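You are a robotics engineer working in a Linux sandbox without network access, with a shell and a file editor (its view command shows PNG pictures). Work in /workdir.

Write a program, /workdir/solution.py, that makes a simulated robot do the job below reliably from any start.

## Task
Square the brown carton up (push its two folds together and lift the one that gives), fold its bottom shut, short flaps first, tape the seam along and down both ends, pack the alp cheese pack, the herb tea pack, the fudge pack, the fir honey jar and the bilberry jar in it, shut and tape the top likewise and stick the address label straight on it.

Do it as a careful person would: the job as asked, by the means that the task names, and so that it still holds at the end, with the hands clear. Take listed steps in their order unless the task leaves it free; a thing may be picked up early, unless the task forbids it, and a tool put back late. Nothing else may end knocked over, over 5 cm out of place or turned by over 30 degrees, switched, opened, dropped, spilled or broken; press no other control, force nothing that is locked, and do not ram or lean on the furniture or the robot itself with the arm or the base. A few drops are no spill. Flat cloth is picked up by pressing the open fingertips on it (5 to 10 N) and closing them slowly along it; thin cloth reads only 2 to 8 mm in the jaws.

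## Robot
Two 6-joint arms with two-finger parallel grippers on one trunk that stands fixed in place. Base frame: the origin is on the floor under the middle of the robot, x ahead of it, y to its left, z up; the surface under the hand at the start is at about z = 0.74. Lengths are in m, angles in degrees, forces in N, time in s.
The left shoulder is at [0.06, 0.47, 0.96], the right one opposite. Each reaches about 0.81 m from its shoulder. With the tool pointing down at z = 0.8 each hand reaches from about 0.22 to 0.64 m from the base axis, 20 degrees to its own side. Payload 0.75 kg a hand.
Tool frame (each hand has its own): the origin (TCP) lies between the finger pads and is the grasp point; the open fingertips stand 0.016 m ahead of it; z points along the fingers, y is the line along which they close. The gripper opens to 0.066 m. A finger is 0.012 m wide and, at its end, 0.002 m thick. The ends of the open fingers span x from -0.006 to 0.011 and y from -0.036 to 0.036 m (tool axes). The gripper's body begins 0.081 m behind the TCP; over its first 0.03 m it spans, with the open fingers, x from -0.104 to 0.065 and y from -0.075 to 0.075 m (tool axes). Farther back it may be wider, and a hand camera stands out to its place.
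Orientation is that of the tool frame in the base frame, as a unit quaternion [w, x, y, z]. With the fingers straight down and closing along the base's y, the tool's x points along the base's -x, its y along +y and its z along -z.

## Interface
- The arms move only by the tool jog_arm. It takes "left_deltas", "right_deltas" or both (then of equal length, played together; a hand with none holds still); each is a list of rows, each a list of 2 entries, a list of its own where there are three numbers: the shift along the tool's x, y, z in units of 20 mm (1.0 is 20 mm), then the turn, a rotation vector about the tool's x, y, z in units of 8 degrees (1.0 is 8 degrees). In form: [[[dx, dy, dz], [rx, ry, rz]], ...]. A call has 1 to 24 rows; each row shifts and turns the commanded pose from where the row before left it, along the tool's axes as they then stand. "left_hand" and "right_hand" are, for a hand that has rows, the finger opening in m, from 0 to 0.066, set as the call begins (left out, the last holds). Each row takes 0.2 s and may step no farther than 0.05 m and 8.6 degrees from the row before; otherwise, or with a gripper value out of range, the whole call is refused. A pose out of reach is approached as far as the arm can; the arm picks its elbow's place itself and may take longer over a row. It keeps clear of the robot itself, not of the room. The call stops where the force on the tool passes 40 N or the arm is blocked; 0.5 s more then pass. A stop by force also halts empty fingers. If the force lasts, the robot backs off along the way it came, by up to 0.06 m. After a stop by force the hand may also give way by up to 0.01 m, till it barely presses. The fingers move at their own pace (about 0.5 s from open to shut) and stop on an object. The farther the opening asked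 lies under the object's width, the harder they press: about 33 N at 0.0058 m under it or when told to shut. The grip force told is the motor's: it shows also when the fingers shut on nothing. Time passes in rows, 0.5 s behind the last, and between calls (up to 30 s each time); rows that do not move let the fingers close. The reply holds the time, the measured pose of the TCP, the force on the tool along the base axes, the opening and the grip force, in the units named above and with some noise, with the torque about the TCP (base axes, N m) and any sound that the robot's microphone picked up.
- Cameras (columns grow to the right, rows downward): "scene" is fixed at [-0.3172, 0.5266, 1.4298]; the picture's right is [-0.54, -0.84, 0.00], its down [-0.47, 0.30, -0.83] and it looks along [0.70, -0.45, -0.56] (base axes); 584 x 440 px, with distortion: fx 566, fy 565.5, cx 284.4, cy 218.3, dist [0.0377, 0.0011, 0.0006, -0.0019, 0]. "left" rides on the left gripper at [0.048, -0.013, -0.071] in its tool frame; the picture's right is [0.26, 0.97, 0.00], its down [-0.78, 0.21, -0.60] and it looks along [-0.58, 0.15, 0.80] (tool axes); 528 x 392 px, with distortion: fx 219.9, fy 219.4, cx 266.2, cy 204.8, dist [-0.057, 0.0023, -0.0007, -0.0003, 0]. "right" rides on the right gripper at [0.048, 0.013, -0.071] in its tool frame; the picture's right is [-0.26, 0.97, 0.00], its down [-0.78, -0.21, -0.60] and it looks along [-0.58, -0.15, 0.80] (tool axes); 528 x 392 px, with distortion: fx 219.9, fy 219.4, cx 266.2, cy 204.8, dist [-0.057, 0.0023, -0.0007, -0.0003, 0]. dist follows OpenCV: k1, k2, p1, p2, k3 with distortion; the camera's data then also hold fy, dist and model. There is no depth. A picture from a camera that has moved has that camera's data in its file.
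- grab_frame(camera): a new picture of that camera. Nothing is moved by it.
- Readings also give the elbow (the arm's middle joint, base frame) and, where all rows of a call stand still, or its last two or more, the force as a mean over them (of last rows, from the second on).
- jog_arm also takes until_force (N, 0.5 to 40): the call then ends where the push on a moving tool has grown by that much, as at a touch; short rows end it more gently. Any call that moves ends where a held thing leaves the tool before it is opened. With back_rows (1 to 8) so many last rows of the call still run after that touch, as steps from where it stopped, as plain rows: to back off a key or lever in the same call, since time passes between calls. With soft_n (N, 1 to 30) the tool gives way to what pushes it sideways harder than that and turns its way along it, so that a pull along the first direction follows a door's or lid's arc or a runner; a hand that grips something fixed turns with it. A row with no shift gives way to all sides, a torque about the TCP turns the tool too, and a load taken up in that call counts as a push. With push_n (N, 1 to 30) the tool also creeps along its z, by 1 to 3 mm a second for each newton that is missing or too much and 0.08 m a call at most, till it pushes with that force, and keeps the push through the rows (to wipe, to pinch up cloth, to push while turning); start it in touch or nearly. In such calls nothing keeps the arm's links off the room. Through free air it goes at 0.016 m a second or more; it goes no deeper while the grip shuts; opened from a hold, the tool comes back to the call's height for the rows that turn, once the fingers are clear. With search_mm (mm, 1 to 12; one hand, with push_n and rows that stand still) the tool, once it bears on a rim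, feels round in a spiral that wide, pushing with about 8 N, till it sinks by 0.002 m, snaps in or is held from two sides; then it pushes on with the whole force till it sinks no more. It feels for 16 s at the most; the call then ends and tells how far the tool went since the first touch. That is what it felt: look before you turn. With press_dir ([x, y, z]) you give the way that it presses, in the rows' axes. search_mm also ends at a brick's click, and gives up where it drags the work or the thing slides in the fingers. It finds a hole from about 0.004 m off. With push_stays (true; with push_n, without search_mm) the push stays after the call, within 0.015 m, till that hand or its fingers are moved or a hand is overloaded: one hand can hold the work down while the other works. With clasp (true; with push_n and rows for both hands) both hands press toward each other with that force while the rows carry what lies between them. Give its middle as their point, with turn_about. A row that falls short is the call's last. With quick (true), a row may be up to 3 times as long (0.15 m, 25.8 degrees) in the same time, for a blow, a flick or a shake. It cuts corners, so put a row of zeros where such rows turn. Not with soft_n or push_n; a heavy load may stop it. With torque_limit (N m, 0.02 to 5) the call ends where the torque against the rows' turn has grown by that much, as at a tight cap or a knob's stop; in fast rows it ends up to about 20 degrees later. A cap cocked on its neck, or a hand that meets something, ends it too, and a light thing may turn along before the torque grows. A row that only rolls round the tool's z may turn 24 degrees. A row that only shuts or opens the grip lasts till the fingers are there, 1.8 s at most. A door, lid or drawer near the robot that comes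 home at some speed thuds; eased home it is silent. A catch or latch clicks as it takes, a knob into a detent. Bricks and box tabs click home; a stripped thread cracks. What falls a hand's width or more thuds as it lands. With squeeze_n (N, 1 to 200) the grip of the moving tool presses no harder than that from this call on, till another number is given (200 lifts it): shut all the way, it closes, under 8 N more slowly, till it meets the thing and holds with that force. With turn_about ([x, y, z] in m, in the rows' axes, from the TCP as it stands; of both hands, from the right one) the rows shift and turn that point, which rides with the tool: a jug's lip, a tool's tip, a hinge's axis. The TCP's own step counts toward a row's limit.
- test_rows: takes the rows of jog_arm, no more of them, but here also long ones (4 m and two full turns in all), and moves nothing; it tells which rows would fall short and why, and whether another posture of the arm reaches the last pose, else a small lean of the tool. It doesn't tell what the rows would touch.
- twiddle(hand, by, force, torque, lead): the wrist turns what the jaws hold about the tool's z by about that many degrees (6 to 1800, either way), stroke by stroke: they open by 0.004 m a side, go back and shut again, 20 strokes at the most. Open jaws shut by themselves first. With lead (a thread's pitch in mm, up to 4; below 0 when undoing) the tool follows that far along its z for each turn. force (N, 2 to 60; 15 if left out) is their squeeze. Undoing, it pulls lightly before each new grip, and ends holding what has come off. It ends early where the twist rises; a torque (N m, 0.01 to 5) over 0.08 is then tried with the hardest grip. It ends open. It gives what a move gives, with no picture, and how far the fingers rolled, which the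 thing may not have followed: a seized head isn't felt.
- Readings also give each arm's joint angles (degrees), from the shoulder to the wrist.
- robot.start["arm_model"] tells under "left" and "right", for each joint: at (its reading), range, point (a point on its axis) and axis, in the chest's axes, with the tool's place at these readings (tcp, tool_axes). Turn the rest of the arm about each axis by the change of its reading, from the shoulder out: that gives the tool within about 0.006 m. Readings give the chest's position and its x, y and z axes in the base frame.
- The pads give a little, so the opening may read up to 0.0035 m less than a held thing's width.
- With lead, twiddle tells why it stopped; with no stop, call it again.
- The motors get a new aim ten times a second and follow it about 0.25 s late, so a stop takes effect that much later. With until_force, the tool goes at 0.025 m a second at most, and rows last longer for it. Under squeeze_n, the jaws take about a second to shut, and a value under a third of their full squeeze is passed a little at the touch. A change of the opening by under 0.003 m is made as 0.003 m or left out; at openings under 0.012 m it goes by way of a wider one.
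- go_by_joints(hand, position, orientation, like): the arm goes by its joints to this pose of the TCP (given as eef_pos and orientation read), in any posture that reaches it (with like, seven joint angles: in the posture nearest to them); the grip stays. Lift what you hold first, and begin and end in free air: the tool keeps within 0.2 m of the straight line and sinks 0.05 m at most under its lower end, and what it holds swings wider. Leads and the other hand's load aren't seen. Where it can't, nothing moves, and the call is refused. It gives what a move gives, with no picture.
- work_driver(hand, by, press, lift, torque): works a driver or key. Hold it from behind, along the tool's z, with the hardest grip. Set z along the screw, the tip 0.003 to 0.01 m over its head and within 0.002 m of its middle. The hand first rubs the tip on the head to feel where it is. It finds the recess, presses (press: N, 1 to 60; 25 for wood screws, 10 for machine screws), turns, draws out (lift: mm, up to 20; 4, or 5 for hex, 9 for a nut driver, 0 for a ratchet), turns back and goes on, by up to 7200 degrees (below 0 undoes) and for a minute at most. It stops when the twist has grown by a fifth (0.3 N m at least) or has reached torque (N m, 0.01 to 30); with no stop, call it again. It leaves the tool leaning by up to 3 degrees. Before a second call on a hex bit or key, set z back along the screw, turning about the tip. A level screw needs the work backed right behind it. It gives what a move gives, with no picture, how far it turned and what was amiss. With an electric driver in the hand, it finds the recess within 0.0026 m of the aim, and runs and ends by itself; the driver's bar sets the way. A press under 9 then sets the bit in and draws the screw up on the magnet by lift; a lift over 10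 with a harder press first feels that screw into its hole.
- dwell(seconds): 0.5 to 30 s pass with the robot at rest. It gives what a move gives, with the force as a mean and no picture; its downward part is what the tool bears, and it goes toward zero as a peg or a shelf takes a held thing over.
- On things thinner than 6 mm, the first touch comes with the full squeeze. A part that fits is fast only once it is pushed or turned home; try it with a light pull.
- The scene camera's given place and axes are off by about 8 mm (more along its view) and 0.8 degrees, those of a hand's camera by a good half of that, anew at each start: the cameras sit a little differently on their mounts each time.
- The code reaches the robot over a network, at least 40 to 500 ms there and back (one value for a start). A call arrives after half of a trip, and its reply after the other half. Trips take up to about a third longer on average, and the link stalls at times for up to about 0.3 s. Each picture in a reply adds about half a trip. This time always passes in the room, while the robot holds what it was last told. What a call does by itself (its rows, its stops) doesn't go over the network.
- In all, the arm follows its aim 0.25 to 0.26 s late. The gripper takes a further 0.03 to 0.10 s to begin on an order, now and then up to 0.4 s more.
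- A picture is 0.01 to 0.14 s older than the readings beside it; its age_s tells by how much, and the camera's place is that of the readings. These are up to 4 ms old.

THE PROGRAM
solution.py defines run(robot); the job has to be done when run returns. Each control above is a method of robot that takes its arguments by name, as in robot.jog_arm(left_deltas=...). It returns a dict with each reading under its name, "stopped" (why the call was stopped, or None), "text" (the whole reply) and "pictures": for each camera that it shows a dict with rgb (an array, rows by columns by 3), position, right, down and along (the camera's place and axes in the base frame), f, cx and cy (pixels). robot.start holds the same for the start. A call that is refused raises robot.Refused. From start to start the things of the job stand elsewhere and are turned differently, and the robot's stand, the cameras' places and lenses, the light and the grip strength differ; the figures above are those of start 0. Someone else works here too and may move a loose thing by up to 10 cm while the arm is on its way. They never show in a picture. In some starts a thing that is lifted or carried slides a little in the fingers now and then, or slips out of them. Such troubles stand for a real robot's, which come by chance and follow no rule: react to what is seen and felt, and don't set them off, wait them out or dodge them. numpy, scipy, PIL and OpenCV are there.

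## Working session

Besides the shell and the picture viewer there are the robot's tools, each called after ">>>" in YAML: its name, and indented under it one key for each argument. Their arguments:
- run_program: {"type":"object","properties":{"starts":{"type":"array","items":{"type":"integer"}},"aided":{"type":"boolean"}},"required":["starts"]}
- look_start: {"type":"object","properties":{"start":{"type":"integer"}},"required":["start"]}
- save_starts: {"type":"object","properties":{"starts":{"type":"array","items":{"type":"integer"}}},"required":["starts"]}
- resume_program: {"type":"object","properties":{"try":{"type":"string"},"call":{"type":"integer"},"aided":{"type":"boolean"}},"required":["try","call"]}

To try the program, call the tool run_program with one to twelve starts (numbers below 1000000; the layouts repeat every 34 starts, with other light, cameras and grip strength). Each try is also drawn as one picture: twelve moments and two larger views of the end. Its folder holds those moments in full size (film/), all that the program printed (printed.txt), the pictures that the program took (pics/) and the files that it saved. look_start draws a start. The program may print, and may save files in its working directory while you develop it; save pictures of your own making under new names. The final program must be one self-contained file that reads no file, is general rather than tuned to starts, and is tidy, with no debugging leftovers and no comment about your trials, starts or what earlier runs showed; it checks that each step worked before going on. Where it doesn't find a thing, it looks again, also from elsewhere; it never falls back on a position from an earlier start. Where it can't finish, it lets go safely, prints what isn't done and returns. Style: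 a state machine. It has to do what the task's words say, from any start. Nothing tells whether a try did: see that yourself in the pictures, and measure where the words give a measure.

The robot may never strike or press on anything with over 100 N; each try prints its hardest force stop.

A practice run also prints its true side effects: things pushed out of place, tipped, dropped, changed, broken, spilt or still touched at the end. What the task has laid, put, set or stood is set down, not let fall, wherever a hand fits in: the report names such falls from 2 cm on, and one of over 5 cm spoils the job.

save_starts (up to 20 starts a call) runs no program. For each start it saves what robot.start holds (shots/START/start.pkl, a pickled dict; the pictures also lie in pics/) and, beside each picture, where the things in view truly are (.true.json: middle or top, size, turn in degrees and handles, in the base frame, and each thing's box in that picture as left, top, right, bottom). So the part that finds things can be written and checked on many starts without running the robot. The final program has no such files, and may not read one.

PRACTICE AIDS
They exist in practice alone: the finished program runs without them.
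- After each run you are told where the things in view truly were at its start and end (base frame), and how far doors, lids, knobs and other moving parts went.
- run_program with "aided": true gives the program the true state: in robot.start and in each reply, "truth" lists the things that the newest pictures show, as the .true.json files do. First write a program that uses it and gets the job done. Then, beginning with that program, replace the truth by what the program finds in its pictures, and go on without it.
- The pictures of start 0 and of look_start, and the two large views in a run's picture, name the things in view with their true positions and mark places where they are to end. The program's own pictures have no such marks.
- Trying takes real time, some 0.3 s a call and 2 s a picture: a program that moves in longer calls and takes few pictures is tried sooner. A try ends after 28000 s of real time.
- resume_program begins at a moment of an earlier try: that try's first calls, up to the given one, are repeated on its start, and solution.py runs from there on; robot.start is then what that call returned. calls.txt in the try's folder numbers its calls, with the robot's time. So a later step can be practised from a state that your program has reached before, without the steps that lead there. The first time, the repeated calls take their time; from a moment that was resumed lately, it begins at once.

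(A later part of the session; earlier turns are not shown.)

View /workdir/tmp/m.png

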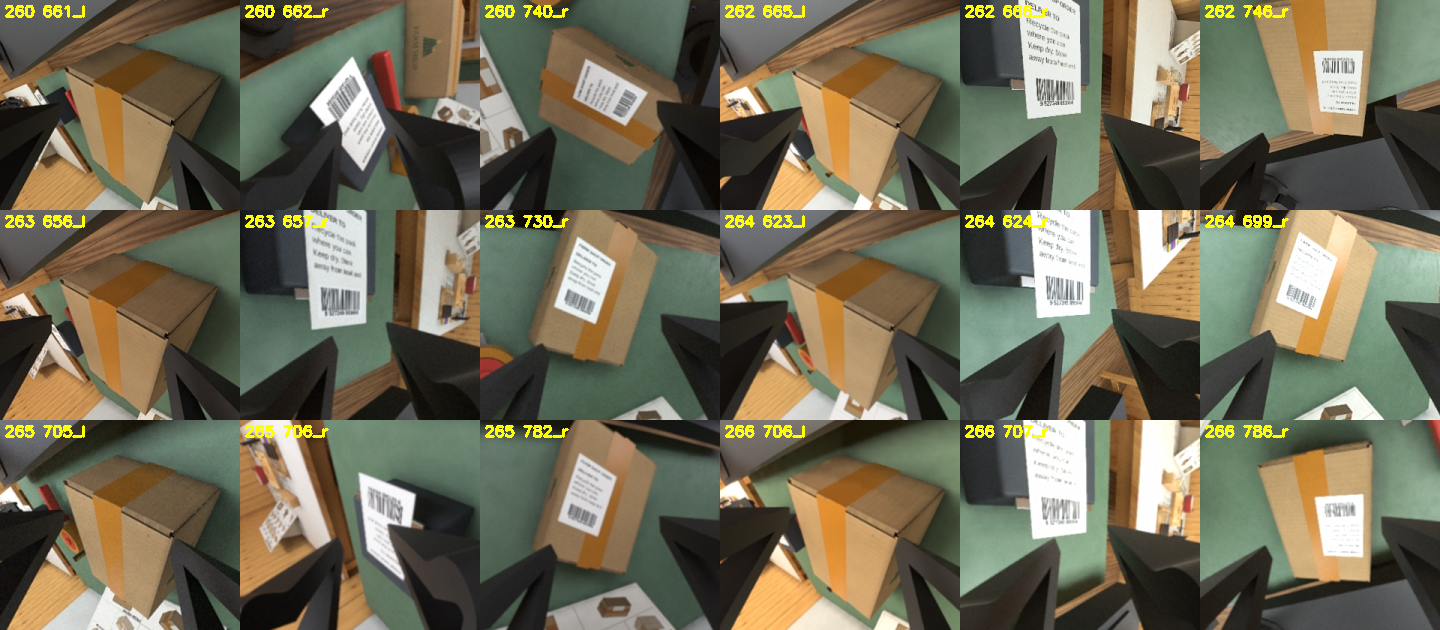

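```bash
cd /workdir; cat src/p5_setup.py
```

```text
# ---------------------------------------------------------------- setting the carton up

PLATE = 0.18                # how far the robot's base plate reaches over the table
STANDING, SITTING = HINGES[1] + FLAP, 0.058     # the height of the carton's middle, on open flaps and on shut ones
BOTTOM_PLACE, TOP_PLACE = vec(0.355, -0.05, 153), vec(0.365, -0.015, 158)
FOLD_TRIES = (-0.002, 14), (-0.004, 19), (0, 19), (-0.003, 24), (-0.001, 24)      # the right finger's height, and the squeeze
RAISED = 72                 # from this angle on the walls can be bent by pressing on their top corner
ROLLS = (0, 180)
FLAP_GRIPS = list(itertools.product(range(-60, 61, 6), ROLLS))
LEG = 0.054                 # how far the tape runs down either end
WALL = END + ROLLER_RADIUS  # where the roller runs along an end
GUN_WEIGHT = 5
END_GRIP = -0.24            # taken this far back, the handle's end can swing past the palm
GUN_GAP = 0.046             # the opening with which the hand goes round the gun's handle
GUN_DROOP = 51              # the gun turns in the jaws by its own weight, till its handle meets the palm
GUN_BALLS = vec((0, 0, 0.014, 0.016), (0, 0, 0.044, 0.016), (-0.03, 0.015, 0.029, 0.033), (-0.065, 0.03, 0.029, 0.033),
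                *[(*(ROLL + 0.025 * heading(a))[:2], 0.029, 0.037) for a in (0, 90, 180, 270)],
                (-0.17, 0.035, 0.015, 0.02), (-0.17, 0.06, 0.015, 0.02))


def left_fold(flat, shear):
    """Where the left fold is pushed to as the walls rise, which keeps the right one within reach."""
    return FOLD - np.interp(shear, (54, 64, 84), (0, 0.25, 1)) * np.clip(flat[1, 3] + 0.095, 0, 0.125)


def left_at_fold(flat, shear, fold, along, lean, swing, roll):
    """The shut hand's fingertips push the left fold, and the wall just above it once that is steep."""
    axes = leaning(np.interp(shear, (30, 70), (lean, 42)), 90 + swing) @ spin(Z, roll)
    up = np.interp(shear, (42, 54, 74), (0, 0.007, 0.012))
    return flat @ at_tip(vec(along, fold + 0.002 + 0.4 * up - up * cos(shear), up), axes)


def right_at_fold(flat, shear, fold, along, swing, late_swing, roll, lean):
    """The open hand's outer finger bears on the right fold, in the notch that opens between its two walls."""
    axes = leaning(np.interp(shear, (5, 15, 20, 75), (lean, 15, 15, 38)), np.interp(shear, (30, 90), (swing, late_swing)) - 90)
    edge = vec(along, fold - 0.24 - 0.17 * cos(shear), 0.004 + 0.17 * sin(shear))
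    return flat @ at_tip(edge + OPEN / 2 * axes[:, 1] * np.sign(axes[2, 1]), axes @ spin(Z, roll))


def fold_ways(flat, lean=15, late_swings=(0,)):
    """For either hand: its way while the carton is squared as a function of its options, those, and its opening.

    A late swing gives the right hand more reach, but its fingertip then lies across the fold and holds less surely.
    """
    def way(hand, stages):
        return lambda *option: [hand(flat, *stages[0], *option) @ pose(-0.05 * Z)] + [hand(flat, *stage, *option) for stage in stages]

    stages = [(shear, left_fold(flat, shear)) for shear in (2, 30, 54, 64, 84, 110, 137)]
    return [(way(left_at_fold, [(2, FOLD + 0.008)] + stages[:-2]),
             list(itertools.product((0, -0.025, 0.025), (35, 26, 18), (0, -20, 20), ROLLS)), 0),
            (way(right_at_fold, [(0, FOLD - 0.008)] + stages),
             list(itertools.product((0, -0.018, 0.018), (0, -15, 15, -28), late_swings, ROLLS, [lean])), OPEN)]


def carrying(frames, slant, roll):
    """The left hand before the carton's flap at +y, then on it as the carton goes through some frames."""
    grip = pose((0, HALF_WIDTH, HINGES[1] + 0.072), spin(Y, slant) @ axes_from(-Z, Y) @ spin(Z, roll))
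    return [frames[0] @ grip @ pose(-0.05 * Z)] + [frame @ grip for frame in frames]


def grip_dislike(slant, _):
    """Slanted far, the gripper's body nudges the flap next to the one it takes."""
    return abs(slant) / 100 + 1.2 * (abs(slant) > 50)


def standing_up(start, goal, early=0):
    """The frames through which the lying carton is turned onto its end. Some of its turn about the upright may come early."""
    yaw, turn = azimuth(-start[:3, 2]), azimuth(-goal[:3, 1]) - azimuth(-start[:3, 2])
    stages = [(0, 0, 0, 0), (15, 0.1, 0, 0.01), (28, 0.2, 0.07, 0.02), (40, 0.3, 0.15, 0.03), (53, 0.42, 0.3, 0.04),
              (65, 0.55, 0.45, 0.05), (85, 0.8, 0.8, 0.045), (90, 1, 1, 0.035), (90, 1, 1, 0)]
    return [pose((*(start[:2, 3] + moved * (goal - start)[:2, 3]), TABLE + lift + STANDING * sin(pitch) + SIDE * cos(pitch)),
                 spin(Z, yaw + turned * turn + (1 - turned) * early * (pitch > 0)) @ spin(Y, pitch) @ LYING)
            for pitch, moved, turned, lift in stages]


def squared(flat):
    """The frame in which the carton comes to lie as it is squared."""
    centre = carry(flat, (left_fold(flat, 90) - 0.12) * Y)
    return lying((*centre[:2], azimuth(flat[:3, 0])), 90)


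def outline(low, high, frame):
    """Points round the foot of a cuboid."""
    sides = np.linspace(vec(*low[:2]), vec(*high[:2]), 15)
    points = [(x, y) for x in sides[:, 0] for y in sides[[0, -1], 1]] + [(x, y) for x in sides[[0, -1], 0] for y in sides[:, 1]]
    return carry(frame, np.c_[points, np.full(len(points), 0.005)])


def flat_outline(place):
    return outline((-STANDING, -FOLD), (STANDING, FOLD), on_table(*place))


def room(points, blocks):
    return min(block.distance(points).min() for block in blocks)


def effort(move):
    """The trouble of moving a thing over the table."""
    return 0.5 * move.any() + 8 * np.linalg.norm(move * (1, 1, 0.003))


def crowding(outlines, blocks):
    """For each of some outlines, a cost that grows as it comes close to any of some blocks."""
    return 3 * np.maximum(1 - np.min([block.distance(outlines).min(-1) for block in blocks], 0) / 0.03, 0) ** 2


def gun_room(gun):
    """The room that the lying tape gun takes up, with that of the hand that takes it."""
    return gun.blocks + [Block.spanning((-0.225, -0.044, 0), (-0.125, 0.113, 0.2), gun.frame)]


def gun_grip(place, roll=180, along=-0.196, up=0, lean=0):
    """The hand round the lying tape gun's handle. In a deeper grip the gun would swing aside when it is pressed on."""
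    return on_table(*place) @ pose((along, HANDLE, 0.03 + up), spin(Y, -lean) @ spin(Z, roll) @ DOWN)


def gun_in_hand(droop=GUN_DROOP, shift=(0, 0, 0)):
    grip = np.linalg.inv(on_table(0, 0, 0)) @ gun_grip((0, 0, 0))
    return pose(vec(0.002, 0, 0.006) + shift, spin(Y, -droop)) @ np.linalg.inv(grip)


def roller_at(along, up, tilt):
    """The gun's frame in the carton's, with its roller over the seam, up above the top, and its handle tilted ahead."""
    return pose((along, 0, TOP + up), spin(Y, tilt) @ np.column_stack([-Z, -X, Y])) @ pose(-ROLLER)


def wrist_flex(tilt):
    """How far the roller runs beside where the motors tell, as the loaded wrist gives."""
    return np.interp(tilt, (0, 50, 58, 63), (0.001, 0.003, 0.005, 0.011))


def footprints(frames):
    """Points round the foot of the standing carton, for each of some frames."""
    frames = np.array(frames)
    points = outline((-END, -SIDE), (END, SIDE), np.eye(4)) @ np.swapaxes(frames[:, :3, :3], 1, 2) + frames[:, None, :3, 3]
    return points * (1, 1, 0) + (TABLE + 0.005) * Z


class SetUp(Cell):
    """The steps that turn the flat carton into a box that stands with its bottom up."""

    gun_home = None         # the tape gun where it belongs
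    gun_bed = None          # where it last lay before it slipped out of the hand
    upright = False         # whether the carton has been turned over onto its taped bottom

    def squaring_cost(self, arm, place, blocks):
        way, options, gap = fold_ways(on_table(*place))[self.arms.index(arm)]
        return self.rate(arm, [way(*option) for option in options], blocks, gap=gap)[0].min()

    def squaring_place(self, *movable):
        """The nearest place for the flat carton at which it can be squared, once the movable things are out of the way."""
        raised = vec(*itertools.product((-STANDING, STANDING), (-0.19, 0.23), (0.09,)))
        blocks, staying = self.blocks(carton=False), self.blocks(*movable, carton=False)
        moves = vec(*itertools.product(np.arange(-6, 15, 2) / 100, np.r_[-14:-4:2, -4:5, 6:11:2] / 100, range(-32, 33, 8)))
        best, least, wanted = self.flat, np.inf, min(room(flat_outline(self.flat), blocks) - 0.002, 0.004)
        goal = self.work_place()

        def standing_cost(place):
            frames = standing_up(squared(on_table(*place - 4 * Z)), goal)
            costs = self.rate(self.left, [carrying(frames, *grip) for grip in FLAP_GRIPS], [], gap=0.04)[0]
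            return np.min(3 * costs + [grip_dislike(*grip) for grip in FLAP_GRIPS])

        for move in sorted(moves, key=effort):
            place = self.flat + move
            corners = carry(on_table(*place), raised)
            if effort(move) > least:
                break
            if (corners[:, 0].min() > PLATE + 0.012 and place[0] > self.edge + 0.06 and abs(place[2]) < 32
                    and room(corners, self.fixed) > 0.005
                    and all(room(flat_outline(self.flat + share * move), staying) > wanted for share in (1, 0.5))):
                cost = (effort(move) + 30 * max(wanted - room(flat_outline(place), blocks), 0)
                        + sum(self.squaring_cost(arm, place, staying) for arm in self.arms) + standing_cost(place))
                if cost < least:
                    best, least = place, cost
        return best

    def gun_place(self, hindrance=lambda gun: 0):
        """The nearest place for the tape gun at which it can be taken for taping and is not much in the way, and its cost."""
        others, (frames, costs) = self.blocks(self.gun), self.work_places()
        outlines, turning = footprints(frames), vec((max(0.37, self.edge + 0.08), -0.01, TABLE + 0.005))
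        moves = vec(*itertools.product(np.arange(-8, 9, 2) / 100, np.arange(-8, 9) / 100, range(-40, 41, 8)))
        best, least = self.gun.place, np.inf
        for move in sorted(moves, key=effort):
            if effort(move) > least:
                break
            gun = self.gun.moved(move)
            foot = placed(gun.frame, GUN)[:, 0] * (1, 1, 0) + (TABLE + 0.005) * Z
            if not self.in_reach(gun) or move.any() and (
                    room(np.vstack([foot, carry(gun.frame, [0.015 * X])]), others) < 0.012
                    or foot[:, 0].min() < max(PLATE + 0.01, self.edge - 0.03)):
                continue
            cost = effort(move) + 25 * max(0.16 - room(turning, gun.blocks), 0) + self.cramped(gun)
            if cost < least:
                cost += hindrance(gun) + 2 * np.min(costs + crowding(outlines, gun_room(gun)))
            if cost < least:
                best, least = gun.place, cost
        return best, least

    def hindrance(self, place):
        """What it costs to square the carton at a place beside the tape gun, as a function of the latter."""
        others = self.blocks(self.gun, carton=False)
        free = self.squaring_cost(self.right, place, others)
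        touching = min(room(flat_outline(self.flat), self.gun.blocks), 0) - 0.002

        def cost(gun):
            wanted = 0.01 if self.carton or (gun.place != self.gun.place).any() else touching
            if room(flat_outline(place), gun.blocks) < wanted or np.isinf(free):
                return np.inf
            return self.squaring_cost(self.right, place, gun.blocks + others) - free

        return cost

    def in_reach(self, gun):
        """Whether the wrist turns far enough to take the tape gun as it is held for taping."""
        q, margin = self.right.joints(gun_grip(gun.place))
        return margin > 3 and q[5] < 0

    def feeder_room(self, gun):
        """The room between the hand that takes the tape gun and the label feeder."""
        balls = self.right.hand_balls(GUN_GAP, NO_LOAD)
        return np.min(self.label.block.distance(carry(gun_grip(gun.place), balls[:, :3])) - balls[:, 3])

    def cramped(self, gun):
        """A cost that grows as that room runs short."""
        return 2 * max(1 - self.feeder_room(gun) / 0.012, 0) ** 2

    def homes(self):
        """The tape gun at places close enough to where it belongs, each with a cost."""
        others = self.blocks(self.gun, carton=False)
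        for move in vec(*itertools.product((0, 0.014), (0, -0.012, -0.024, 0.012), range(-24, 25, 4))):
            gun = self.gun_home.moved(move)
            if room(carry(gun.frame, [0.015 * X, ROLL + 0.055 * Y]) * (1, 1, 0) + TABLE * Z, others) > 0.01 or not move.any():
                yield gun, 0.4 * np.sum((move / (0.024, 0.024, 24)) ** 2) + self.cramped(gun)

    def find_gun(self):
        """Looks at the tape gun and sees to it that it can be taken. Where somebody else has moved it, its home moves along."""
        gun = self.gun
        if gun.slipped and self.lies_toppled(gun, self.right, 0.26, 0.3):
            self.hang_gun()
        if gun.toppled:
            self.lay_gun()
        last = gun.centre
        self.find_thing(gun, self.right, 0.26)
        if np.linalg.norm(gun.centre - last) > 0.035 and not gun.slipped:
            self.gun_home = self.gun_home.moved(gun.centre - last)
        for _ in range(3):
            if self.feeder_room(gun) < 0.003 * (1 + self.attempt):
                self.free_gun()

    def hang_gun(self):
        """Lifts the overturned tape gun by its handle's end in a light grip, till it hangs straight down."""
        rise = [self.right.drawn_in(gun_grip(self.gun.place, 0, END_GRIP + ahead, up))
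                for ahead, up in ((0.003, 0.03), (0.02, 0.09), (0.04, 0.16), (0.04, 0.27))]
        self.take_gun(0, END_GRIP)
        self.hold_gun(gun_in_hand(90, 0.044 * Z))
        self.gun.place = self.gun_bed
        self.body.move({self.right: rise}, step=0.012, rest=3, squeeze_n=14)
        say('HUNG', true_hang(self))

    def lay_gun(self):
        """Spins the hanging tape gun round, sets its nose on the table and lowers the handle, so that it lies right again."""
        way = [self.right.drawn_in(gun_grip(self.gun.place, 180, END_GRIP + ahead, up, lean)) for ahead, up, lean in (
            (0.24, 0.26, 35), (0.24, 0.225, 35), (0.19, 0.207, 35), (0.137, 0.185, 30), (0.081, 0.145, 20), (0.037, 0.094, 10),
            (0.009, 0.034, 0), (0.001, 0.008, 0))]
        self.body.stay(self.right, squeeze_n=200)
        self.travel({self.right: way[0]})
        say('SPUN', true_hang(self))
        self.body.move({self.right: way[1:]}, step=0.008, rest=3)
        say('  LAY', true_hang(self))
        self.gun.toppled = False
        self.leave_gun()

    def free_gun(self):
        """Pushes the tape gun away from the label feeder, with the open fingers against its roll or round its handle."""
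        right, gun = self.right, self.gun
        side = np.sign(HANDLE - within(gun.frame, self.label.centre)[1])
        hands = [at_tip(ROLL + (-0.01, -0.07 * side, 0.036), spin(Z, roll) @ DOWN) for roll in (90, -90)]
< truncated lines 280-351 >
...02)
        body.stay(*self.arms, push=dict.fromkeys(self.arms, -10 * Z))
        body.move({arm: shifted(ends[arm], gone[arm]) for arm in self.arms}, step=0.006, turn=1.5)
        body.move({arm: [shifted(arm.where, shift) for shift in arc[-2::-1] + [arc[0] + 0.05 * Z]] for arm in self.arms},
                  push=dict.fromkeys(self.arms, 0 * Z))
        if self.carton:
            self.carton.frame = on_table(*place) @ np.linalg.inv(flat) @ self.carton.frame
        self.flat = place

    def make_room(self):
        """Shifts the tape gun and the flat carton where they would be in the way of squaring."""
        self.gun_home = self.gun_home or self.gun.moved(np.zeros(3))
        self.find_gun()
        self.find_lying()
        if self.carton and self.carton.shear > RAISED:
            return "true_up"
        for thing in self.goods:
            if np.all(np.abs(within(on_table(*self.flat), thing.frame[:3, 3])[:2]) < (STANDING + 0.015, FOLD + 0.015)):
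                with suppress(Trouble):
                    self.find_thing(thing, self.left)       # the carton must have pushed it aside
        for movable in [self.gun], []:
            place = self.squaring_place(*movable)
            aside, cost = self.gun_place(self.hindrance(place))
            say('room', place - self.flat, aside - self.gun.place, round(cost, 2))
            if np.isfinite(cost):
                break
        self.shift_gun(aside)
        for _ in range(2):
            if np.any(np.abs(place - self.flat) > (0.009, 0.009, 4)):
                self.drag_flat(place)
                self.find_lying()

    def square(self):
        """Pushes the folds together and lifts the right one till the walls stand, then sets their creases.

        A carton that has sprung half open is first pressed down with the right hand's inner finger,
        which brings its fold level with the outer one.
        """
        body, left, right = self.body, self.left, self.right
        sprung = self.carton.shear if self.carton else 0
        flat, blocks, options, opened = on_table(*self.flat), self.blocks(carton=False), {}, 5 if sprung else 2
        for arm, (way, choices, gap) in zip(self.arms, fold_ways(flat, 4 if sprung else 15, (0, -20)[:1 + (self.attempt > 1)])):
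            liked = vec(options.get(left, choices[0])[0], choices[0][1] - 9 * (self.attempt % 2), choices[0][2])
            options[arm] = self.choose(arm, way, choices, blocks,
                                       lambda *option: np.abs(option[:3] - liked) @ (12, 0.01, 0.005), gap=gap)
        inward = {arm: arm.mirror * flat[:3, 1] for arm in self.arms}
        errors = {arm: 0 * Z for arm in self.arms}
        say(options.values())

        def hands(shear, out=0.0, up=(0, 0)):
            return {arm: shifted(way(flat, shear, left_fold(flat, shear), *options[arm]), errors[arm] - out * inward[arm] + lift * Z)
                    for arm, way, lift in zip(self.arms, (left_at_fold, right_at_fold), up)}

        def squeeze(force, shear=0):
            return {left: (force + 2 * (shear > 54)) * inward[left] - 2 * Z,
                    right: force * (cos(0.41 * shear) * inward[right] - sin(0.41 * shear) * Z)}

        def edge_in(out, up, force):
            """The left fingertips slide over the table, and are raised a little where they stick on it."""
            for _ in range(3):
                body.move(hands(opened, out, (0, up)), step=0.003, rest=2, push=squeeze(force, opened))
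                if body.force(left)[2] < 13:
                    break
                say('stuck', body.force(left))
                errors[left] += 0.002 * Z
                body.move(hands(opened, out + 0.005, (0, up)), step=0.004, rest=0)

        def touch(higher):
            for out, up in (0.014, 0.005), (0.01, 0.003), (0.006, 0.001):
                edge_in(out, higher + up, 0)
                body.settle(right)
            say('right high', (right.where - right.target)[2, 3])
            if (right.where - right.target)[2, 3] > 0.003:
                body.trim(right)
            edge_in(0.003, higher, 0.5)
            edge_in(0, higher, 1)
            body.stay(left, right, rows=3, rest=2, push=squeeze(7, opened))
            ahead = {arm: (arm.where - arm.target)[:3, 3] @ inward[arm] for arm in self.arms}
            say('ahead', *ahead.values(), right.tip)
            if sum(ahead.values()) > 0.01:
                raise Trouble("a finger missed its fold")
            for arm in self.arms:
                errors[arm] += np.clip(ahead[arm], -0.008, 0.008) * inward[arm]

        def gives(higher, hardest):
            touch(higher)
            body.move(hands(opened, 0, (0, higher + 0.01)), step=0.004, push=squeeze(9))
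            body.stay(left, right, rows=2, rest=2, push=squeeze(hardest))
            for shear, force in (15, hardest - 2), (30, 8):
                body.move(hands(shear), step=0.012, rest=2, push=squeeze(force, shear))
            lag = sum((arm.target - arm.where)[:3, 3] @ inward[arm] for arm in self.arms)
            say('lag', round(lag, 4), wall())
            if lag < -0.014:
                raise Trouble("a finger slipped off its fold")
            if lag > 0.007:
                body.move(hands(opened), step=0.012, push=squeeze(5))
                body.move(hands(opened, 0.008), rows=3, push=squeeze(0))
            return lag <= 0.007

        def stands_alone(press):
            """Whether the right finger, pressing the carton on the table, keeps it open as the left hand gives way."""
            for out, down, more in (0, 0, 0), (0.018, 0.008, 3):
                body.move({left: shifted(hands(84)[left], -out * inward[left] - down * Z), right: right.target}, step=0.006,
                          rows=3, rest=2, push={left: 0 * Z, right: inward[right] - (press + more) * Z})
                say('press', press + more, body.force(right))
                if body.force(right)[2] < 8.5:
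                    return False
            return True

        starts = hands(opened, 0.008, (0.003, -0.007))
        if sprung:
            flattening = [right_at_fold(flat, shear, FOLD - 0.016, *options[right]) for shear in np.linspace(sprung, opened, 6)]
            starts[right] = flattening[0]
        self.approach(starts, {left: 0, right: OPEN}, {arm: -0.07 * starts[arm][:3, 2] for arm in self.arms},
                      self.confirm_carton, 0.012)
        if sprung:
            body.move({right: flattening}, step=0.012)
        for arm, gone in body.feel({left: -Z} if sprung else {left: -Z, right: -Z}, 0.016).items():
            errors[arm] += gone + 0.003 * Z
        say('table', *errors.values())
        if max(errors[left][2], errors[right][2]) > 0.0055:
            raise Trouble("a finger came down on the carton")
        if not any(gives(*way) for way in FOLD_TRIES[self.attempt:self.attempt + 2]):
            raise Trouble("the folds do not give")
        for shear, force in (42, 6), (54, 4), (64, 4), (74, 3), (84, 3):
            body.move(hands(shear), step=0.012, rest=0, push=squeeze(force, shear))
        if not any(stands_alone(press) for press in (6, 9, 12, 15, 18)):
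            body.move({arm: [hands(shear)[arm] for shear in (74, 64, 54, 42, 30)] for arm in self.arms}, step=0.012, push=squeeze(2))
            raise Trouble("the carton does not stay under the finger")
        body.move({left: [shifted(left.target, up * Z - out * inward[left]) for out, up in ((0.004, 0.004), (0.012, 0.058))]},
                  step=0.01)
        self.carton = Carton(squared(flat))
        self.travel({left: RESTING})
        if body.force(right)[2] < 5:
            raise Trouble("the carton has slipped from under the finger")
        self.bend_walls(lambda shear: hands(shear)[right], 84, 137, 24)

    def bend_walls(self, hand, start, extreme, hold):
        """Leads the top corner on past square and keeps it there for some rows, while the creases take a set."""
        self.body.move({self.right: [hand(shear) for shear in np.linspace(start, extreme, 5)[1:]]}, step=0.012,
                       rest=hold, push={self.right: max(self.right.push[2], -8) * Z})
        back = [shifted(hand(90 + share * (extreme - 90)), up * Z)
                for share, up in ((0.68, 0.001), (0.35, 0.003), (0.05, 0.012), (-0.15, 0.04))]
        self.body.move({self.right: back}, step=0.015, push={self.right: 0 * Z})

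    def true_up(self):
        """Bends the walls again, one way or the other, till they stand square by themselves."""
        right = self.right
        for hold in 40, 80, 0:
            self.find_lying()
            opened, flat = self.carton.shear if self.carton else 0, on_table(*self.flat)
            if opened <= RAISED:
                raise Trouble("the walls have sunk back", then="make_room")
            if abs(opened - 92) < (3.5 if hold and not self.attempt else 6 + self.attempt):
                return
            if not hold:
                raise Trouble("the walls do not stay square")
            extreme = 137 if opened < 90 else 50

            def hand(shear, *option):
                return right_at_fold(flat, shear, FOLD + 0.008, *option) @ pose(-0.003 * Z)

            option = self.choose(right, lambda *option: [hand(shear, *option) for shear in np.linspace(opened, extreme, 4)],
                                 fold_ways(flat, late_swings=(0, -20))[1][1], self.blocks(carton=False),
                                 lambda along, _, late_swing, *__: 20 * abs(along) - late_swing / 50, gap=OPEN)
            self.travel({self.left: RESTING})
            self.approach({right: shifted(hand(opened, *option), 0.005 * Z)}, {right: OPEN}, {right: 0.04 * Z}, self.confirm_carton)
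            self.body.move({right: hand(opened, *option)}, rows=4, push={right: -6 * Z})
            self.bend_walls(lambda shear: hand(shear, *option), opened, extreme, hold)
            self.carton.shear = 90

    def taping_costs(self, frames):
        """How hard it is for the right arm to tape a carton in each of some frames."""
        stages = [(-WALL - 0.04, -0.02, 0), (-WALL, -LEG, -3), (0, 0.012, 15), (0.152, 0.012, 58), (WALL, -0.012, 63),
                  (WALL, -LEG, 63), (WALL + 0.04, -0.01, 40), (WALL + 0.02, 0.05, 25)]
        guns = np.array(frames)[:, None] @ np.array([shifted(roller_at(*stage), -2 * wrist_flex(stage[2]) * Y) for stage in stages])
        grips = [gun_in_hand(GUN_DROOP + more) for more in (-4, 4)] if self.held is None else [self.held]
        hands = guns[:, int(self.held is not None):, None] @ np.linalg.inv(grips)
        margins = self.right.joints(hands.reshape(-1, 4, 4))[1].reshape(len(guns), -1).min(1)
        balls = GUN_BALLS[:, :3] @ np.swapaxes(guns[..., :3, :3], -1, -2) + guns[..., None, :3, 3]
        clear = np.min([(block.distance(balls) - GUN_BALLS[:, 3]).min((1, 2))
                        for block in self.blocks(self.gun, carton=False) + ROBOT_BLOCKS], 0)
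        return np.maximum(1 - margins / 10, 0) ** 2 + np.maximum(1 - clear / 0.015, 0) ** 2

    def standing_costs(self, frames):
        """How bad some frames are for the carton to stand in, the tape gun's place apart."""
        return (crowding(footprints(frames), self.blocks(self.gun, carton=False))
                + np.maximum((self.edge + 0.09 - np.array(frames)[:, 0, 3]) / 0.025, 0) ** 2)

    def work_places(self):
        """Frames in which the carton stands near the middle and is easy to tape, and how much worse each is than the best."""
        wanted, height = (TOP_PLACE, SITTING) if self.upright else (BOTTOM_PLACE, STANDING)
        places = vec(*itertools.product(np.arange(33, 44) / 100, np.arange(-10, 9) / 100, (140, 145, 150, 155, 158, 161)))
        frames = pose(np.c_[places[:, :2], np.full(len(places), TABLE + height)], spin(Z, places[:, 2]))
        costs = self.taping_costs(frames) + self.standing_costs(frames) + np.linalg.norm((places - wanted) * (6, 4, 0.015), axis=1)
        costs -= costs.min()
        return frames[costs < 3], costs[costs < 3]

    def work_place(self):
        """The frame in which the carton is to be worked on. It leaves room to take the tape gun and to put it back."""
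        frames, costs = self.work_places()
        outlines = footprints(frames)
        if self.upright:
            costs += np.min([cost + crowding(outlines, gun_room(gun)) for gun, cost in self.homes()], 0).clip(0, 1.5)
        return frames[np.argmin(costs + crowding(outlines, gun_room(self.gun)))]

    def carry_carton(self, *courses):
        """Takes the carton by its flap at +y, leads it through the frames of the first course that is easy, and sets it down."""
        body, left = self.body, self.left
        self.travel({self.right: RESTING})
        course, *grip = self.choose(left, lambda course, *grip: carrying(courses[course], *grip),
                                    [(course, *grip) for course in range(len(courses)) for grip in FLAP_GRIPS],
                                    self.blocks(carton=False), lambda course, *grip: 0.6 * course + grip_dislike(*grip),
                                    gap=0.04, other=self.right.balls(RESTING))
        frames, poses = courses[course], carrying(courses[course], *grip)
        say('carry', course, grip)
        self.approach({left: poses[1]}, {left: 0.04}, {left: (poses[0] - poses[1])[:3, 3]}, self.confirm_carton)
        body.grip(left, 0, squeeze_n=200)
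        if not 0.0005 < body.opening(left) < 0.006:
            raise Trouble("the flap is not in the hand")
        try:
            body.move({left: poses[2:4]}, step=0.015, turn=4, rest=0, push={left: 1.5 * Z})
            body.move({left: poses[4:-1]}, step=0.015, turn=4, rest=3)
        finally:
            self.carton.frame = frames[np.argmin(np.linalg.norm(np.array(poses[1:])[:, :3, 3] - left.where[:3, 3], axis=1))]
        body.move({left: shifted(poses[-1], 0.003 * Z)}, step=0.006, rest=2, push={left: 0 * Z})
        body.grip(left, 0.03)
        body.move({left: shifted(left.target @ pose(-0.06 * Z), 0.02 * Z)}, step=0.015)

    def stand_up(self):
        """Takes the lying carton by its uppermost bottom flap and stands it on its other end."""
        goal = self.work_place()
        self.carry_carton(*(standing_up(self.carton.frame, goal, early) for early in (0, 10, 20)))
        self.carton = Carton(goal, self.carton.shear)
        self.inspect(0.025)

    def find_fallen(self):
        """After a mishap, finds out how the carton has come to rest, and names the state to go on with."""
        centre, seam = self.carton.frame[:2, 3], 130 + wrap(azimuth(self.carton.frame[:3, 0]) - 130, 180)
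        guesses = [("true_up", Carton(lying((*centre, self.flat[2] + turn), 90))) for turn in (0, 60)]
        guesses += [("fold_short_flaps", Carton(on_table(*centre, yaw) @ pose(STANDING * Z))) for yaw in (seam, 140)]
        state, self.carton = self.likeliest(guesses)
        if state == "true_up":
            self.flat = flat_of(self.carton)
        return state
```

```bash
cd /workdir; cat src/p4_cell.py; ls runs/122_start259/pics | grep png | tail -30; ls runs/122_start259 runs/122_start291; ls runs/122_start291/pics | grep png | wc -l
```

```text
# ---------------------------------------------------------------- the workplace

# Joint angles from which either hand's camera looks over its half of the table.
SURVEY = vec((90, 14, 128, -104, 63, -80), (81, -3, 118, -69, 50, -117), (73, 2, 128, -50, 52, 11),
             (70, 0, 114, -16, 56, 21), (15, 0, 106, 6, 97, 0), (11, 2, 107, -22, 80, -89),
             (25, 38, 62, 15, 105, -79), (38, 29, 54, 31, 87, 115), (14, 25, 84, 57, 78, 101),
             (8, 25, 107, 83, 65, 94), (0, 19, 83, 33, 86, 72))
UNSEEN = [Block.spanning((-1, -1, 0), (1, 1, 0.85)), Block.spanning((0.57, -0.35, 0), (1, 0.35, 0.95)),
          Block.spanning((0.63, -0.35, 0), (1, 0.35, 1.07))]
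RESTING = vec(15, -15, 110, 0, 85, 15)


class Cell:
    """The robot and what it knows about the things on its table."""

    def __init__(self, robot):
        self.robot = robot
        self.body = Body(robot)
        self.left, self.right = self.arms = self.body.arms
        self.cameras = {name: Camera(name, arm) for name, arm in
                        (("left", self.left), ("right", self.right), ("scene", None))}
        self.fields = {arm: View(self.cameras[arm.name], robot.start["pictures"][arm.name], [arm], [OPEN]) for arm in self.arms}
        self.goods, self.gun, self.label = goods(), tape_gun(), address_label()
        self.loose = []             # the things that stand on the table
        self.fixed = UNSEEN
        self.edge = self.table = self.flat = self.carton = None
        self.attempt = 0            # how often the step in hand has failed
        self.held = None            # the tape gun's frame in that of the right hand, while that holds it

    def blocks(self, *but, carton=True):
        """What the arms have to keep clear of."""
        things = [block for thing in self.loose if thing not in but for block in thing.blocks]
        if carton and self.carton:
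            things += self.carton.blocks
        elif carton and self.flat is not None:
            things.append(Block.spanning((-0.142, -0.205, 0), (0.142, 0.205, 0.013), on_table(*self.flat)))
        return self.fixed + things

    def hiders(self, sought=None):
        """What may stand between a camera and a thing, or else the carton."""
        shapes = [placed(thing.frame, cuboid(thing.low, thing.high) if thing is self.label else thing.shape)
                  for thing in self.loose if thing is not sought]
        if self.held is not None and sought is not self.gun:
            shapes.append(placed(self.right.where @ self.held, GUN))
        if sought and self.carton:
            shapes.append(self.carton.shape)
        return np.concatenate(shapes) if shapes else ()

    def travel(self, goals, gaps=None):
        self.body.travel(goals, self.blocks(), gaps)

    def snap(self, *names):
        gaps = [self.body.opening(arm) for arm in self.arms]
        return [View(self.cameras[name], self.robot.grab_frame(camera=name)["pictures"][name], self.arms, gaps)
                for name in names]

    def rate(self, arm, ways, blocks, gap=None, touching=True, other=None):
        """For ways (lists of tool poses): a cost that grows as reach or room run short, and their joint angles."""
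        ways = np.asarray(ways)
        q, margins = arm.joints(ways.reshape(-1, 4, 4))
        q, margins = q.reshape(len(ways), -1, 6), margins.reshape(len(ways), -1).min(1)
        swing = np.abs(np.diff(q, axis=1, prepend=q[:, :1])).max((1, 2))
        fine = (margins > 0) & (swing < 60)
        room = np.full(len(ways), -1.0)
        if fine.any():
            room[fine] = arm.clearance(q[fine].reshape(-1, 6), blocks, other, gap, touching).reshape(fine.sum(), -1).min(1)
        costs = np.maximum(1 - margins / 12, 0) ** 2 + 2 * np.maximum(1 - room / 0.016, 0) ** 2
        for posture in arm.shunned:
            costs += 2 * np.maximum(1 - np.linalg.norm((q - posture) * JOINT_LEVER, axis=-1).min(1) / 0.08, 0)
        return np.where(fine & (room > -0.004), costs, np.inf), q

    def ranked(self, arm, way, options, blocks, dislike=lambda *option: 0, **conditions):
        """The options for which the arm can follow way(*option), the easiest first: cost, option, joint angles."""
        options = list(options)
        rated = zip(*self.rate(arm, [way(*option) for option in options], blocks, **conditions), options) if options else []
        ways = [(cost + dislike(*option) + 0.3 * np.linalg.norm((q[0] - arm.aim) * JOINT_LEVER), option, q)
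                for cost, q, option in rated if np.isfinite(cost)]
        ways = sorted((entry for entry in ways if np.isfinite(entry[0])), key=lambda entry: entry[0])
        if not ways:
            raise NoWay(f"the {arm.name} arm has no way to get there")
        return ways

    def choose(self, *arguments, **conditions):
        return self.ranked(*arguments, **conditions)[0][1]

    def choose_pair(self, lefts, rights, gaps, dislike=lambda left, right: 0):
        """Of the ranked options of both arms, the easiest two with which they keep clear of each other."""
        pairs = sorted(((a[0] + b[0] + dislike(a[1], b[1]), a, b) for a in lefts[:150] for b in rights[:300]),
                       key=lambda pair: pair[0])
        best, least = None, np.inf
        for cost, left, right in pairs[:4000]:
            if cost > least:
                break
            apart = self.left.apart(left[2], self.right.balls(right[2], gaps[1]), gaps[0]).min()
            cost += 3 * max(1 - apart / 0.03, 0) ** 2
            if apart > 0.005 and cost < least:
                best, least = {self.left: left[1], self.right: right[1]}, cost
        if not best:
            raise Trouble("the hands would be in each other's way")
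        say(best.values(), round(least, 2))
        return best

    def vantage(self, arm, point, distance, azimuths, elevations=(40, 50, 60), other=None, sights=()):
        """A tool pose from which the hand's camera sees a point, and as many further sights as it can."""
        field = self.fields[arm]

        def way(toward, elevation, roll, farther, nod):
            ray = -cos(elevation) * heading(toward) - sin(elevation) * Z
            sight = axes_from(vec(-nod, -0.26 * nod * arm.mirror, 0.97), Y)
            axes = axes_from(ray, heading(toward + 90)) @ spin(Z, roll) @ sight.T
            return [pose(point - distance * farther * ray - axes @ field.mount[:3, 3], axes)]

        def dislike(*option):
            shown = field.shows(within(way(*option)[0] @ field.mount, np.vstack([point, *sights])))
            return option[3] / 2 + 4 * np.mean(~shown)

        options = itertools.product(azimuths, elevations, range(0, 360, 45), (1, 1.2), (0.25, 0.42) if len(sights) else (0.25,))
        return way(*self.choose(arm, way, options, self.blocks(), dislike, gap=OPEN, touching=False, other=other))[0]

    def look(self, point, distance, azimuths, **options):
        """Pictures of a point from the scene camera and from the hands given, each from one of its azimuths."""
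        goals, other = {}, None
        for arm in self.arms:
            if arm not in azimuths:
                other = arm.balls(arm.aim)
        for arm, choices in azimuths.items():
            goals[arm] = self.vantage(arm, point, distance, choices, other=other, **options)
            other = arm.balls(arm.joints(goals[arm])[0], OPEN)
        self.travel(goals, {arm: OPEN for arm in goals})
        return self.snap(*(arm.name for arm in goals), "scene")

    def look_round(self, point, distance=0.33, **options):
        """Pictures of a point from either side. After trouble they are taken from elsewhere."""
        sides = vec(*((60, 80, 100, 120, 140), (110, 125, 140), (50, 65, 80, 95), (70, 90, 110, 130))[self.attempt])
        return self.look(point, distance + 0.012 * self.attempt,
                         {arm: -arm.mirror * sides for arm in self.arms if not len(arm.load)}, **options)

    def free_cells(self, thing, blocks, margin):
        """Where on the table a thing may be. The tape gun's place is that of its nose, which may lie close to anything."""
        free = self.table.copy()
        for block in blocks * (thing is not self.gun):
            free &= block.distance(GRID + (TABLE + 0.007) * Z) > margin
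        return free

    def survey(self):
        """Looks over the whole table, learns the errors of arms and cameras, and finds everything."""
        views = []
        for k, q in enumerate(SURVEY + (0, 1, -1, 2)[self.attempt] * vec(4, 0, 0, 0, 0, 20)):
            self.travel({arm: q for arm in self.arms}, {arm: OPEN for arm in self.arms})
            views += self.snap("left", "right", *["scene"] * (k % 3 == 1))
        for camera in self.cameras.values():
            balance(camera, views)
        *guess, score = spot(views, "card", "card", FLAT, range(-50, 51, 5), 0.03)
        result = calibrate(views, list(self.cameras.values()), guess)
        if score < 0.3 or result.support < 0.4:
            raise Trouble("the flat carton was not found")
        for arm in self.arms:
            arm.aim = arm.read + arm.offsets
        self.flat, (self.edge, self.table) = result.values[:3], table_top(views)
        leaflet = leaflet_block(views, self.flat[0] + 0.1)
        self.loose, doubtful = [], []
        for thing in self.goods[::-1] + [self.gun, self.label]:
            arm = self.left if thing in self.goods else self.right
            free = self.free_cells(thing, [leaflet] + self.blocks()[len(self.fixed):], 0.012)
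            if not thing.find(views, free & (arm.mirror * (GRID[..., 1] - self.flat[1]) < 0), least=0.9):
                if not thing.find(views, free):
                    raise Trouble(f"the {thing.name} was not found")
                doubtful.append((thing, arm))
            self.loose.append(thing)
        self.fixed = [leaflet]
        for thing, arm in doubtful:
            self.find_thing(thing, arm)

    def find_lying(self):
        """Finds the carton as it lies on one of its walls, flat or opened by any angle."""
        centre = self.carton.frame[:3, 3] if self.carton else on_table(*self.flat)[:3, 3]
        views, best = self.look_round(centre, 0.36), 0.5
        for shear in ([self.carton.shear] if self.carton else []) + [0, 6, 20, 45, 70]:
            if shear:
                guess = Carton(lying((*centre[:2], self.flat[2]), shear), shear).sought(views)
                carton, result = guess.found(views, self.hiders(), 0.015, 6, 8, 1)
                carton, result = carton.found(views, self.hiders(), 0.008, 3, 4, 1)
                carton, flat = carton if carton.shear > 8 else None, flat_of(carton)
            else:
                *guess, _ = spot(views, "card", "card", FLAT, self.flat[2] + np.arange(-40, 41, 5), 0.03, near(centre, 0.25))
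                result = fit(views, lambda values: placed(on_table(*values), FLAT), "card", guess, (0.02, 0.02, 5), 0.025,
                             hiders=self.hiders())
                carton, flat = None, result.values
                say('flat', flat, round(result.support, 2))
            if result.support > best:
                best, self.carton, self.flat = result.support, carton, flat
            if best > 0.75:
                break
        if best == 0.5:
            raise Trouble("the carton was not found")

    def find_carton(self, views, shift=0.015, turn=6, shear=3, flaps=3, uppers=()):
        """Brings what is known of the opened carton up to date, given how far it may be off and how its flaps may stand."""
        guesses = [replace(self.carton, upper=upper) for upper in uppers] or [self.carton]
        fits = [guess.found(views, self.hiders(), shift, turn, shear, flaps) for guess in guesses]
        for wide in True, False:
            carton, result = max(fits, key=lambda pair: pair[1].support)
            if result.support < 0.75:
                fits.append((self.carton.sought(views) if wide else carton).found(views, self.hiders(), 0.015, 6, shear, flaps))
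        carton, result = max(fits, key=lambda pair: pair[1].support)
        if result.support < 0.52:
            raise Trouble("the carton does not show where it should be")
        self.carton = carton

    def likeliest(self, guesses):
        """Of some named guesses at how the carton stands, the one that a fresh look bears out best."""
        views = self.look_round(vec(*self.carton.frame[:2, 3], TABLE + 0.1), 0.4)
        fits = [(name, *guess.sought(views).found(views, self.hiders(), 0.015, 6, 8, 5)) for name, guess in guesses]
        name, carton, result = max(fits, key=lambda entry: entry[2].support)
        if result.support < 0.55:
            raise Trouble("the carton does not stand or lie in a way that can be worked with")
        return name, carton

    def inspect(self, shift=0.012, flaps=6, uppers=()):
        """Looks at the standing carton from both sides."""
        views = self.look_round(self.carton.frame[:3, 3] + 0.04 * Z, sights=self.carton.rims)
        self.find_carton(views, shift, 400 * shift, 4, flaps, uppers)
        return views

    def measure_flaps(self, *flaps):
        """Looks at the standing carton and seeks some of its flaps, which may have come to rest at any angle."""
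        views = self.inspect(0.02, (5, 8, 5, 8))
        for flap in flaps:
            self.carton.upper[flap] = self.carton.flap_angle(views, flap, np.arange(-64, 75 if flap % 2 else 110, 3))
        say('flaps', self.carton.upper)
        self.find_carton(views, 0.005, 2, 2, (0, 8, 0, 8))

    def confirm(self, name, shape, colour, thing=None):
        """Checks, from where the hands are, that a thing still is where it was seen."""
        result = fit(self.snap("left", "right", "scene"), lambda values: placed(pose((*values, 0)), shape), colour,
                     (0, 0), (0.003, 0.003), 0.012, hiders=self.hiders(thing))
        say('confirm', name, result.values, round(result.support, 2), result.marks)
        if result.marks > 20 and result.support < 0.3 - 0.08 * self.attempt:
            raise Trouble(f"the {name} has been moved")

    def look_at(self, centre, arm, distance, twice=False):
        """Pictures of a point from steeply above, and if wanted from one side as well."""
        toward = azimuth(arm.shoulder - centre)
        views = self.look(centre, distance, {arm: toward + vec(-40, 0, 40)}, elevations=(65, 80))
        if twice:
            with suppress(NoWay):
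                views += self.look(centre, distance, {arm: toward + vec(-100, 100)})[:1]
        return views

    def cells_round(self, thing, radius):
        """Where a thing may be, near the place at which it was last seen."""
        blocks = self.blocks(thing, carton=False) + (self.carton.blocks[:1] if self.carton else [])
        return self.free_cells(thing, blocks, 0) & near(thing.place, radius)

    def find_thing(self, thing, arm, distance=0.22):
        """Takes a close look at a thing. If it doesn't show plainly, wider ones follow, and then the hand's half of the table."""
        def shows(views, radius, least):
            return thing.find(views, self.cells_round(thing, radius), self.hiders(thing), least)

        def shows_closely():
            return shows(self.look_at(thing.centre, arm, distance)[:1], 0.02, 0.95)

        if shows_closely():
            return
        views, last = [], thing.place
        half = [vec(x, -arm.mirror * y, TABLE) for x, y in ((0.35, 0.2), (0.35, 0.45), (0.55, 0.45), (0.55, 0.2))]
        for points, farther, radius, least in ([thing.centre], 1.5, 0.14, 0.8), ([thing.centre], 1.7, 0.3, 0.8), (half, 1.6, 2, 0.55):
            for point in points:
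                with suppress(NoWay):
                    views += self.look_at(point, arm, (distance + 0.01 * self.attempt) * farther, twice=len(points) == 1)
            if views and shows(views, radius, least):
                if np.linalg.norm((thing.place - last)[:2]) > 0.02:
                    shows_closely()
                return
        raise Trouble(f"the {thing.name} was not found")

    def lies_toppled(self, thing, arm, distance=0.22, radius=0.14):
        """Looks whether a jar lies on its side, or the tape gun upside down."""
        views = self.look_at(thing.centre, arm, 1.5 * distance, twice=True)
        return (thing.find_toppled(views, self.cells_round(thing, radius + 0.04 * self.attempt), self.hiders(thing))
                and thing.find_toppled(views + self.look_at(thing.centre, arm, distance)[:1], self.cells_round(thing, 0.03),
                                       self.hiders(thing)))

    def confirm_carton(self):
        self.confirm("carton", self.carton.shape if self.carton else placed(on_table(*self.flat), FLAT), "card")

    def confirm_thing(self, thing):
        self.confirm(thing.name, placed(thing.frame, thing.shape), thing.outline, thing)

    def approach(self, goals, gaps, backs, check=None, step=0.015):
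        """Travels to points short of the goals by the given shifts, makes a last check, then goes straight in."""
        def short_of(arm):
            poses = [shifted(goals[arm], share * backs[arm]) for share in (1, 0.75, 0.5)]
            return next((hand for hand in poses if arm.joints(hand)[1] > -2), poses[0])

        self.travel({arm: short_of(arm) for arm in goals}, gaps)
        if check:
            check()
        self.body.trim(*goals, tolerance=0.003)
        self.body.move({arm: [shifted(goal, short * unit(backs[arm])) for short in (0.012, 0.006, 0.002, 0)]
                        for arm, goal in goals.items()}, step=step)
397_right.png
398_scene.png
402_left.png
403_right.png
404_scene.png
414_left.png
415_scene.png
417_left.png
418_right.png
419_scene.png
425_right.png
426_scene.png
432_right.png
433_scene.png
436_left.png
437_right.png
438_scene.png
444_left.png
445_scene.png
447_left.png
448_right.png
449_scene.png
457_right.png
458_scene.png
464_right.png
465_scene.png
471_right.png
472_scene.png
478_right.png
479_scene.png
runs/122_start259:
calls.txt
film
film.png
pics
printed.txt
solution.py

runs/122_start291:
calls.txt
film
film.png
pics
printed.txt
solution.py
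61
```

```bash
cd /workdir; python3 tmp/tl.py 122_start259 3 0.9 436 437 438 447 448 449 457 458 464 471 478 479; sed -n 278,353p src/p5_setup.py
```

```text
        side = np.sign(HANDLE - within(gun.frame, self.label.centre)[1])
        hands = [at_tip(ROLL + (-0.01, -0.07 * side, 0.036), spin(Z, roll) @ DOWN) for roll in (90, -90)]
        for along, lean, roll in itertools.product(np.arange(-28, -19) / 100, (0, 10, 20, 28), ROLLS):
            finger = vec(along, HANDLE - 0.017 * side, 0.036)
            hands.append(at_tip(finger + GUN_GAP / 2 * vec(0, side * cos(lean), -sin(lean)),
                                leaning(lean, 90 * side) @ spin(Z, roll)))

        def way(hand):
            return gun.frame @ [hand @ pose(-0.07 * Z), hand, shifted(hand, (0.035 - hand[0, 3] / 15) * side * Y)]

        above, hand, end = way(*self.choose(right, way, zip(hands), self.blocks(gun), lambda hand: 3 * (hand[2, 2] - hand[0, 3]),
                                            gap=GUN_GAP, touching=False))
        self.approach({right: hand}, {right: GUN_GAP}, {right: (above - hand)[:3, 3]}, lambda: self.confirm_thing(gun), 0.01)
        self.body.move({right: end}, step=0.006)
        self.body.move({right: end @ pose(-0.07 * Z)}, step=0.015)
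        self.find_thing(gun, right, 0.26)

    def shift_gun(self, place):
        if (place != self.gun.place).any():
            self.take_gun(0)
            self.body.move({self.right: gun_grip(place, 0)}, step=0.008, turn=2.5)
            self.gun.place = place
            self.leave_gun()

    def take_gun(self, *grip):
        gun = self.gun
        self.approach({self.right: gun_grip(gun.place, *grip)}, {self.right: GUN_GAP}, {self.right: 0.09 * Z},
                      lambda: self.confirm_thing(gun))
        self.body.grip(self.right, 0, squeeze_n=200)
        if not self.holds_gun():
            raise Trouble("the tape gun's handle is not in the hand")
        gun.slipped = False

    def hold_gun(self, held):
        """Notes how the tape gun sits in the right hand, or that it has left it."""
        self.held = held
        self.loose = [thing for thing in self.loose if thing is not self.gun] + [self.gun] * (held is None)
        self.right.hold(*() if held is None else (held, GUN_BALLS, GUN_WEIGHT, 96))
        self.right.push_point = FINGERTIP * Z if held is None else carry(held, ROLLER)

    def lose_gun(self):
        """Notes that the tape gun has slipped out of the hand, to be sought below it."""
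        gun, frame = self.gun, self.right.where @ self.held
        self.gun_bed, gun.place = gun.place, vec(*frame[:2, 3], azimuth(frame[:3, 0]))
        gun.slipped, gun.toppled = True, False
        self.hold_gun(None)

    def holds_gun(self):
        return 0.013 < self.body.opening(self.right) < 0.027

    def leave_gun(self):
        self.hold_gun(None)
        self.body.grip(self.right, GUN_GAP)
        self.body.move({self.right: shifted(self.right.target, 0.09 * Z)})
        self.find_thing(self.gun, self.right, 0.26)

    def drag_flat(self, place):
        """Presses the open fingertips on the flat carton and draws it to a place. If it has sprung open, they first press it flat."""
        body, flat, starts, ends = self.body, on_table(*self.flat), {}, {}
        arc = [flat[:3, :3] @ (0, 1 - cos(shear), sin(shear)) * 0.17
               for shear in np.linspace(self.carton.shear if self.carton else 0, 0, 5 if self.carton else 1)]
        for arm in self.arms:
            def way(along, across, roll):
                hand = at_tip(vec(along, -across * arm.mirror, 0.017), spin(Z, roll) @ DOWN)
                return [shifted(flat @ hand, arc[0]), flat @ hand, on_table(*place + 0.12 * (place - self.flat)) @ hand]

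            options = itertools.product((0.02, -0.03, -0.09), (0.11, 0.15), (0, -60 * arm.mirror))
            _, starts[arm], ends[arm] = way(*self.choose(arm, way, options, self.blocks(carton=False),
                                                         lambda along, *_: 3 * abs(along), gap=0.04))
        self.approach({arm: shifted(starts[arm], arc[0]) for arm in self.arms}, dict.fromkeys(self.arms, 0.04),
                      dict.fromkeys(self.arms, 0.05 * Z), self.confirm_carton)
        if self.carton:
            body.move({arm: [shifted(starts[arm], shift) for shift in arc] for arm in self.arms}, step=0.012)
        gone = body.feel(dict.fromkeys(self.arms, -Z), 0.02)
        body.stay(*self.arms, push=dict.fromkeys(self.arms, -10 * Z))
        body.move({arm: shifted(ends[arm], gone[arm]) for arm in self.arms}, step=0.006, turn=1.5)
```

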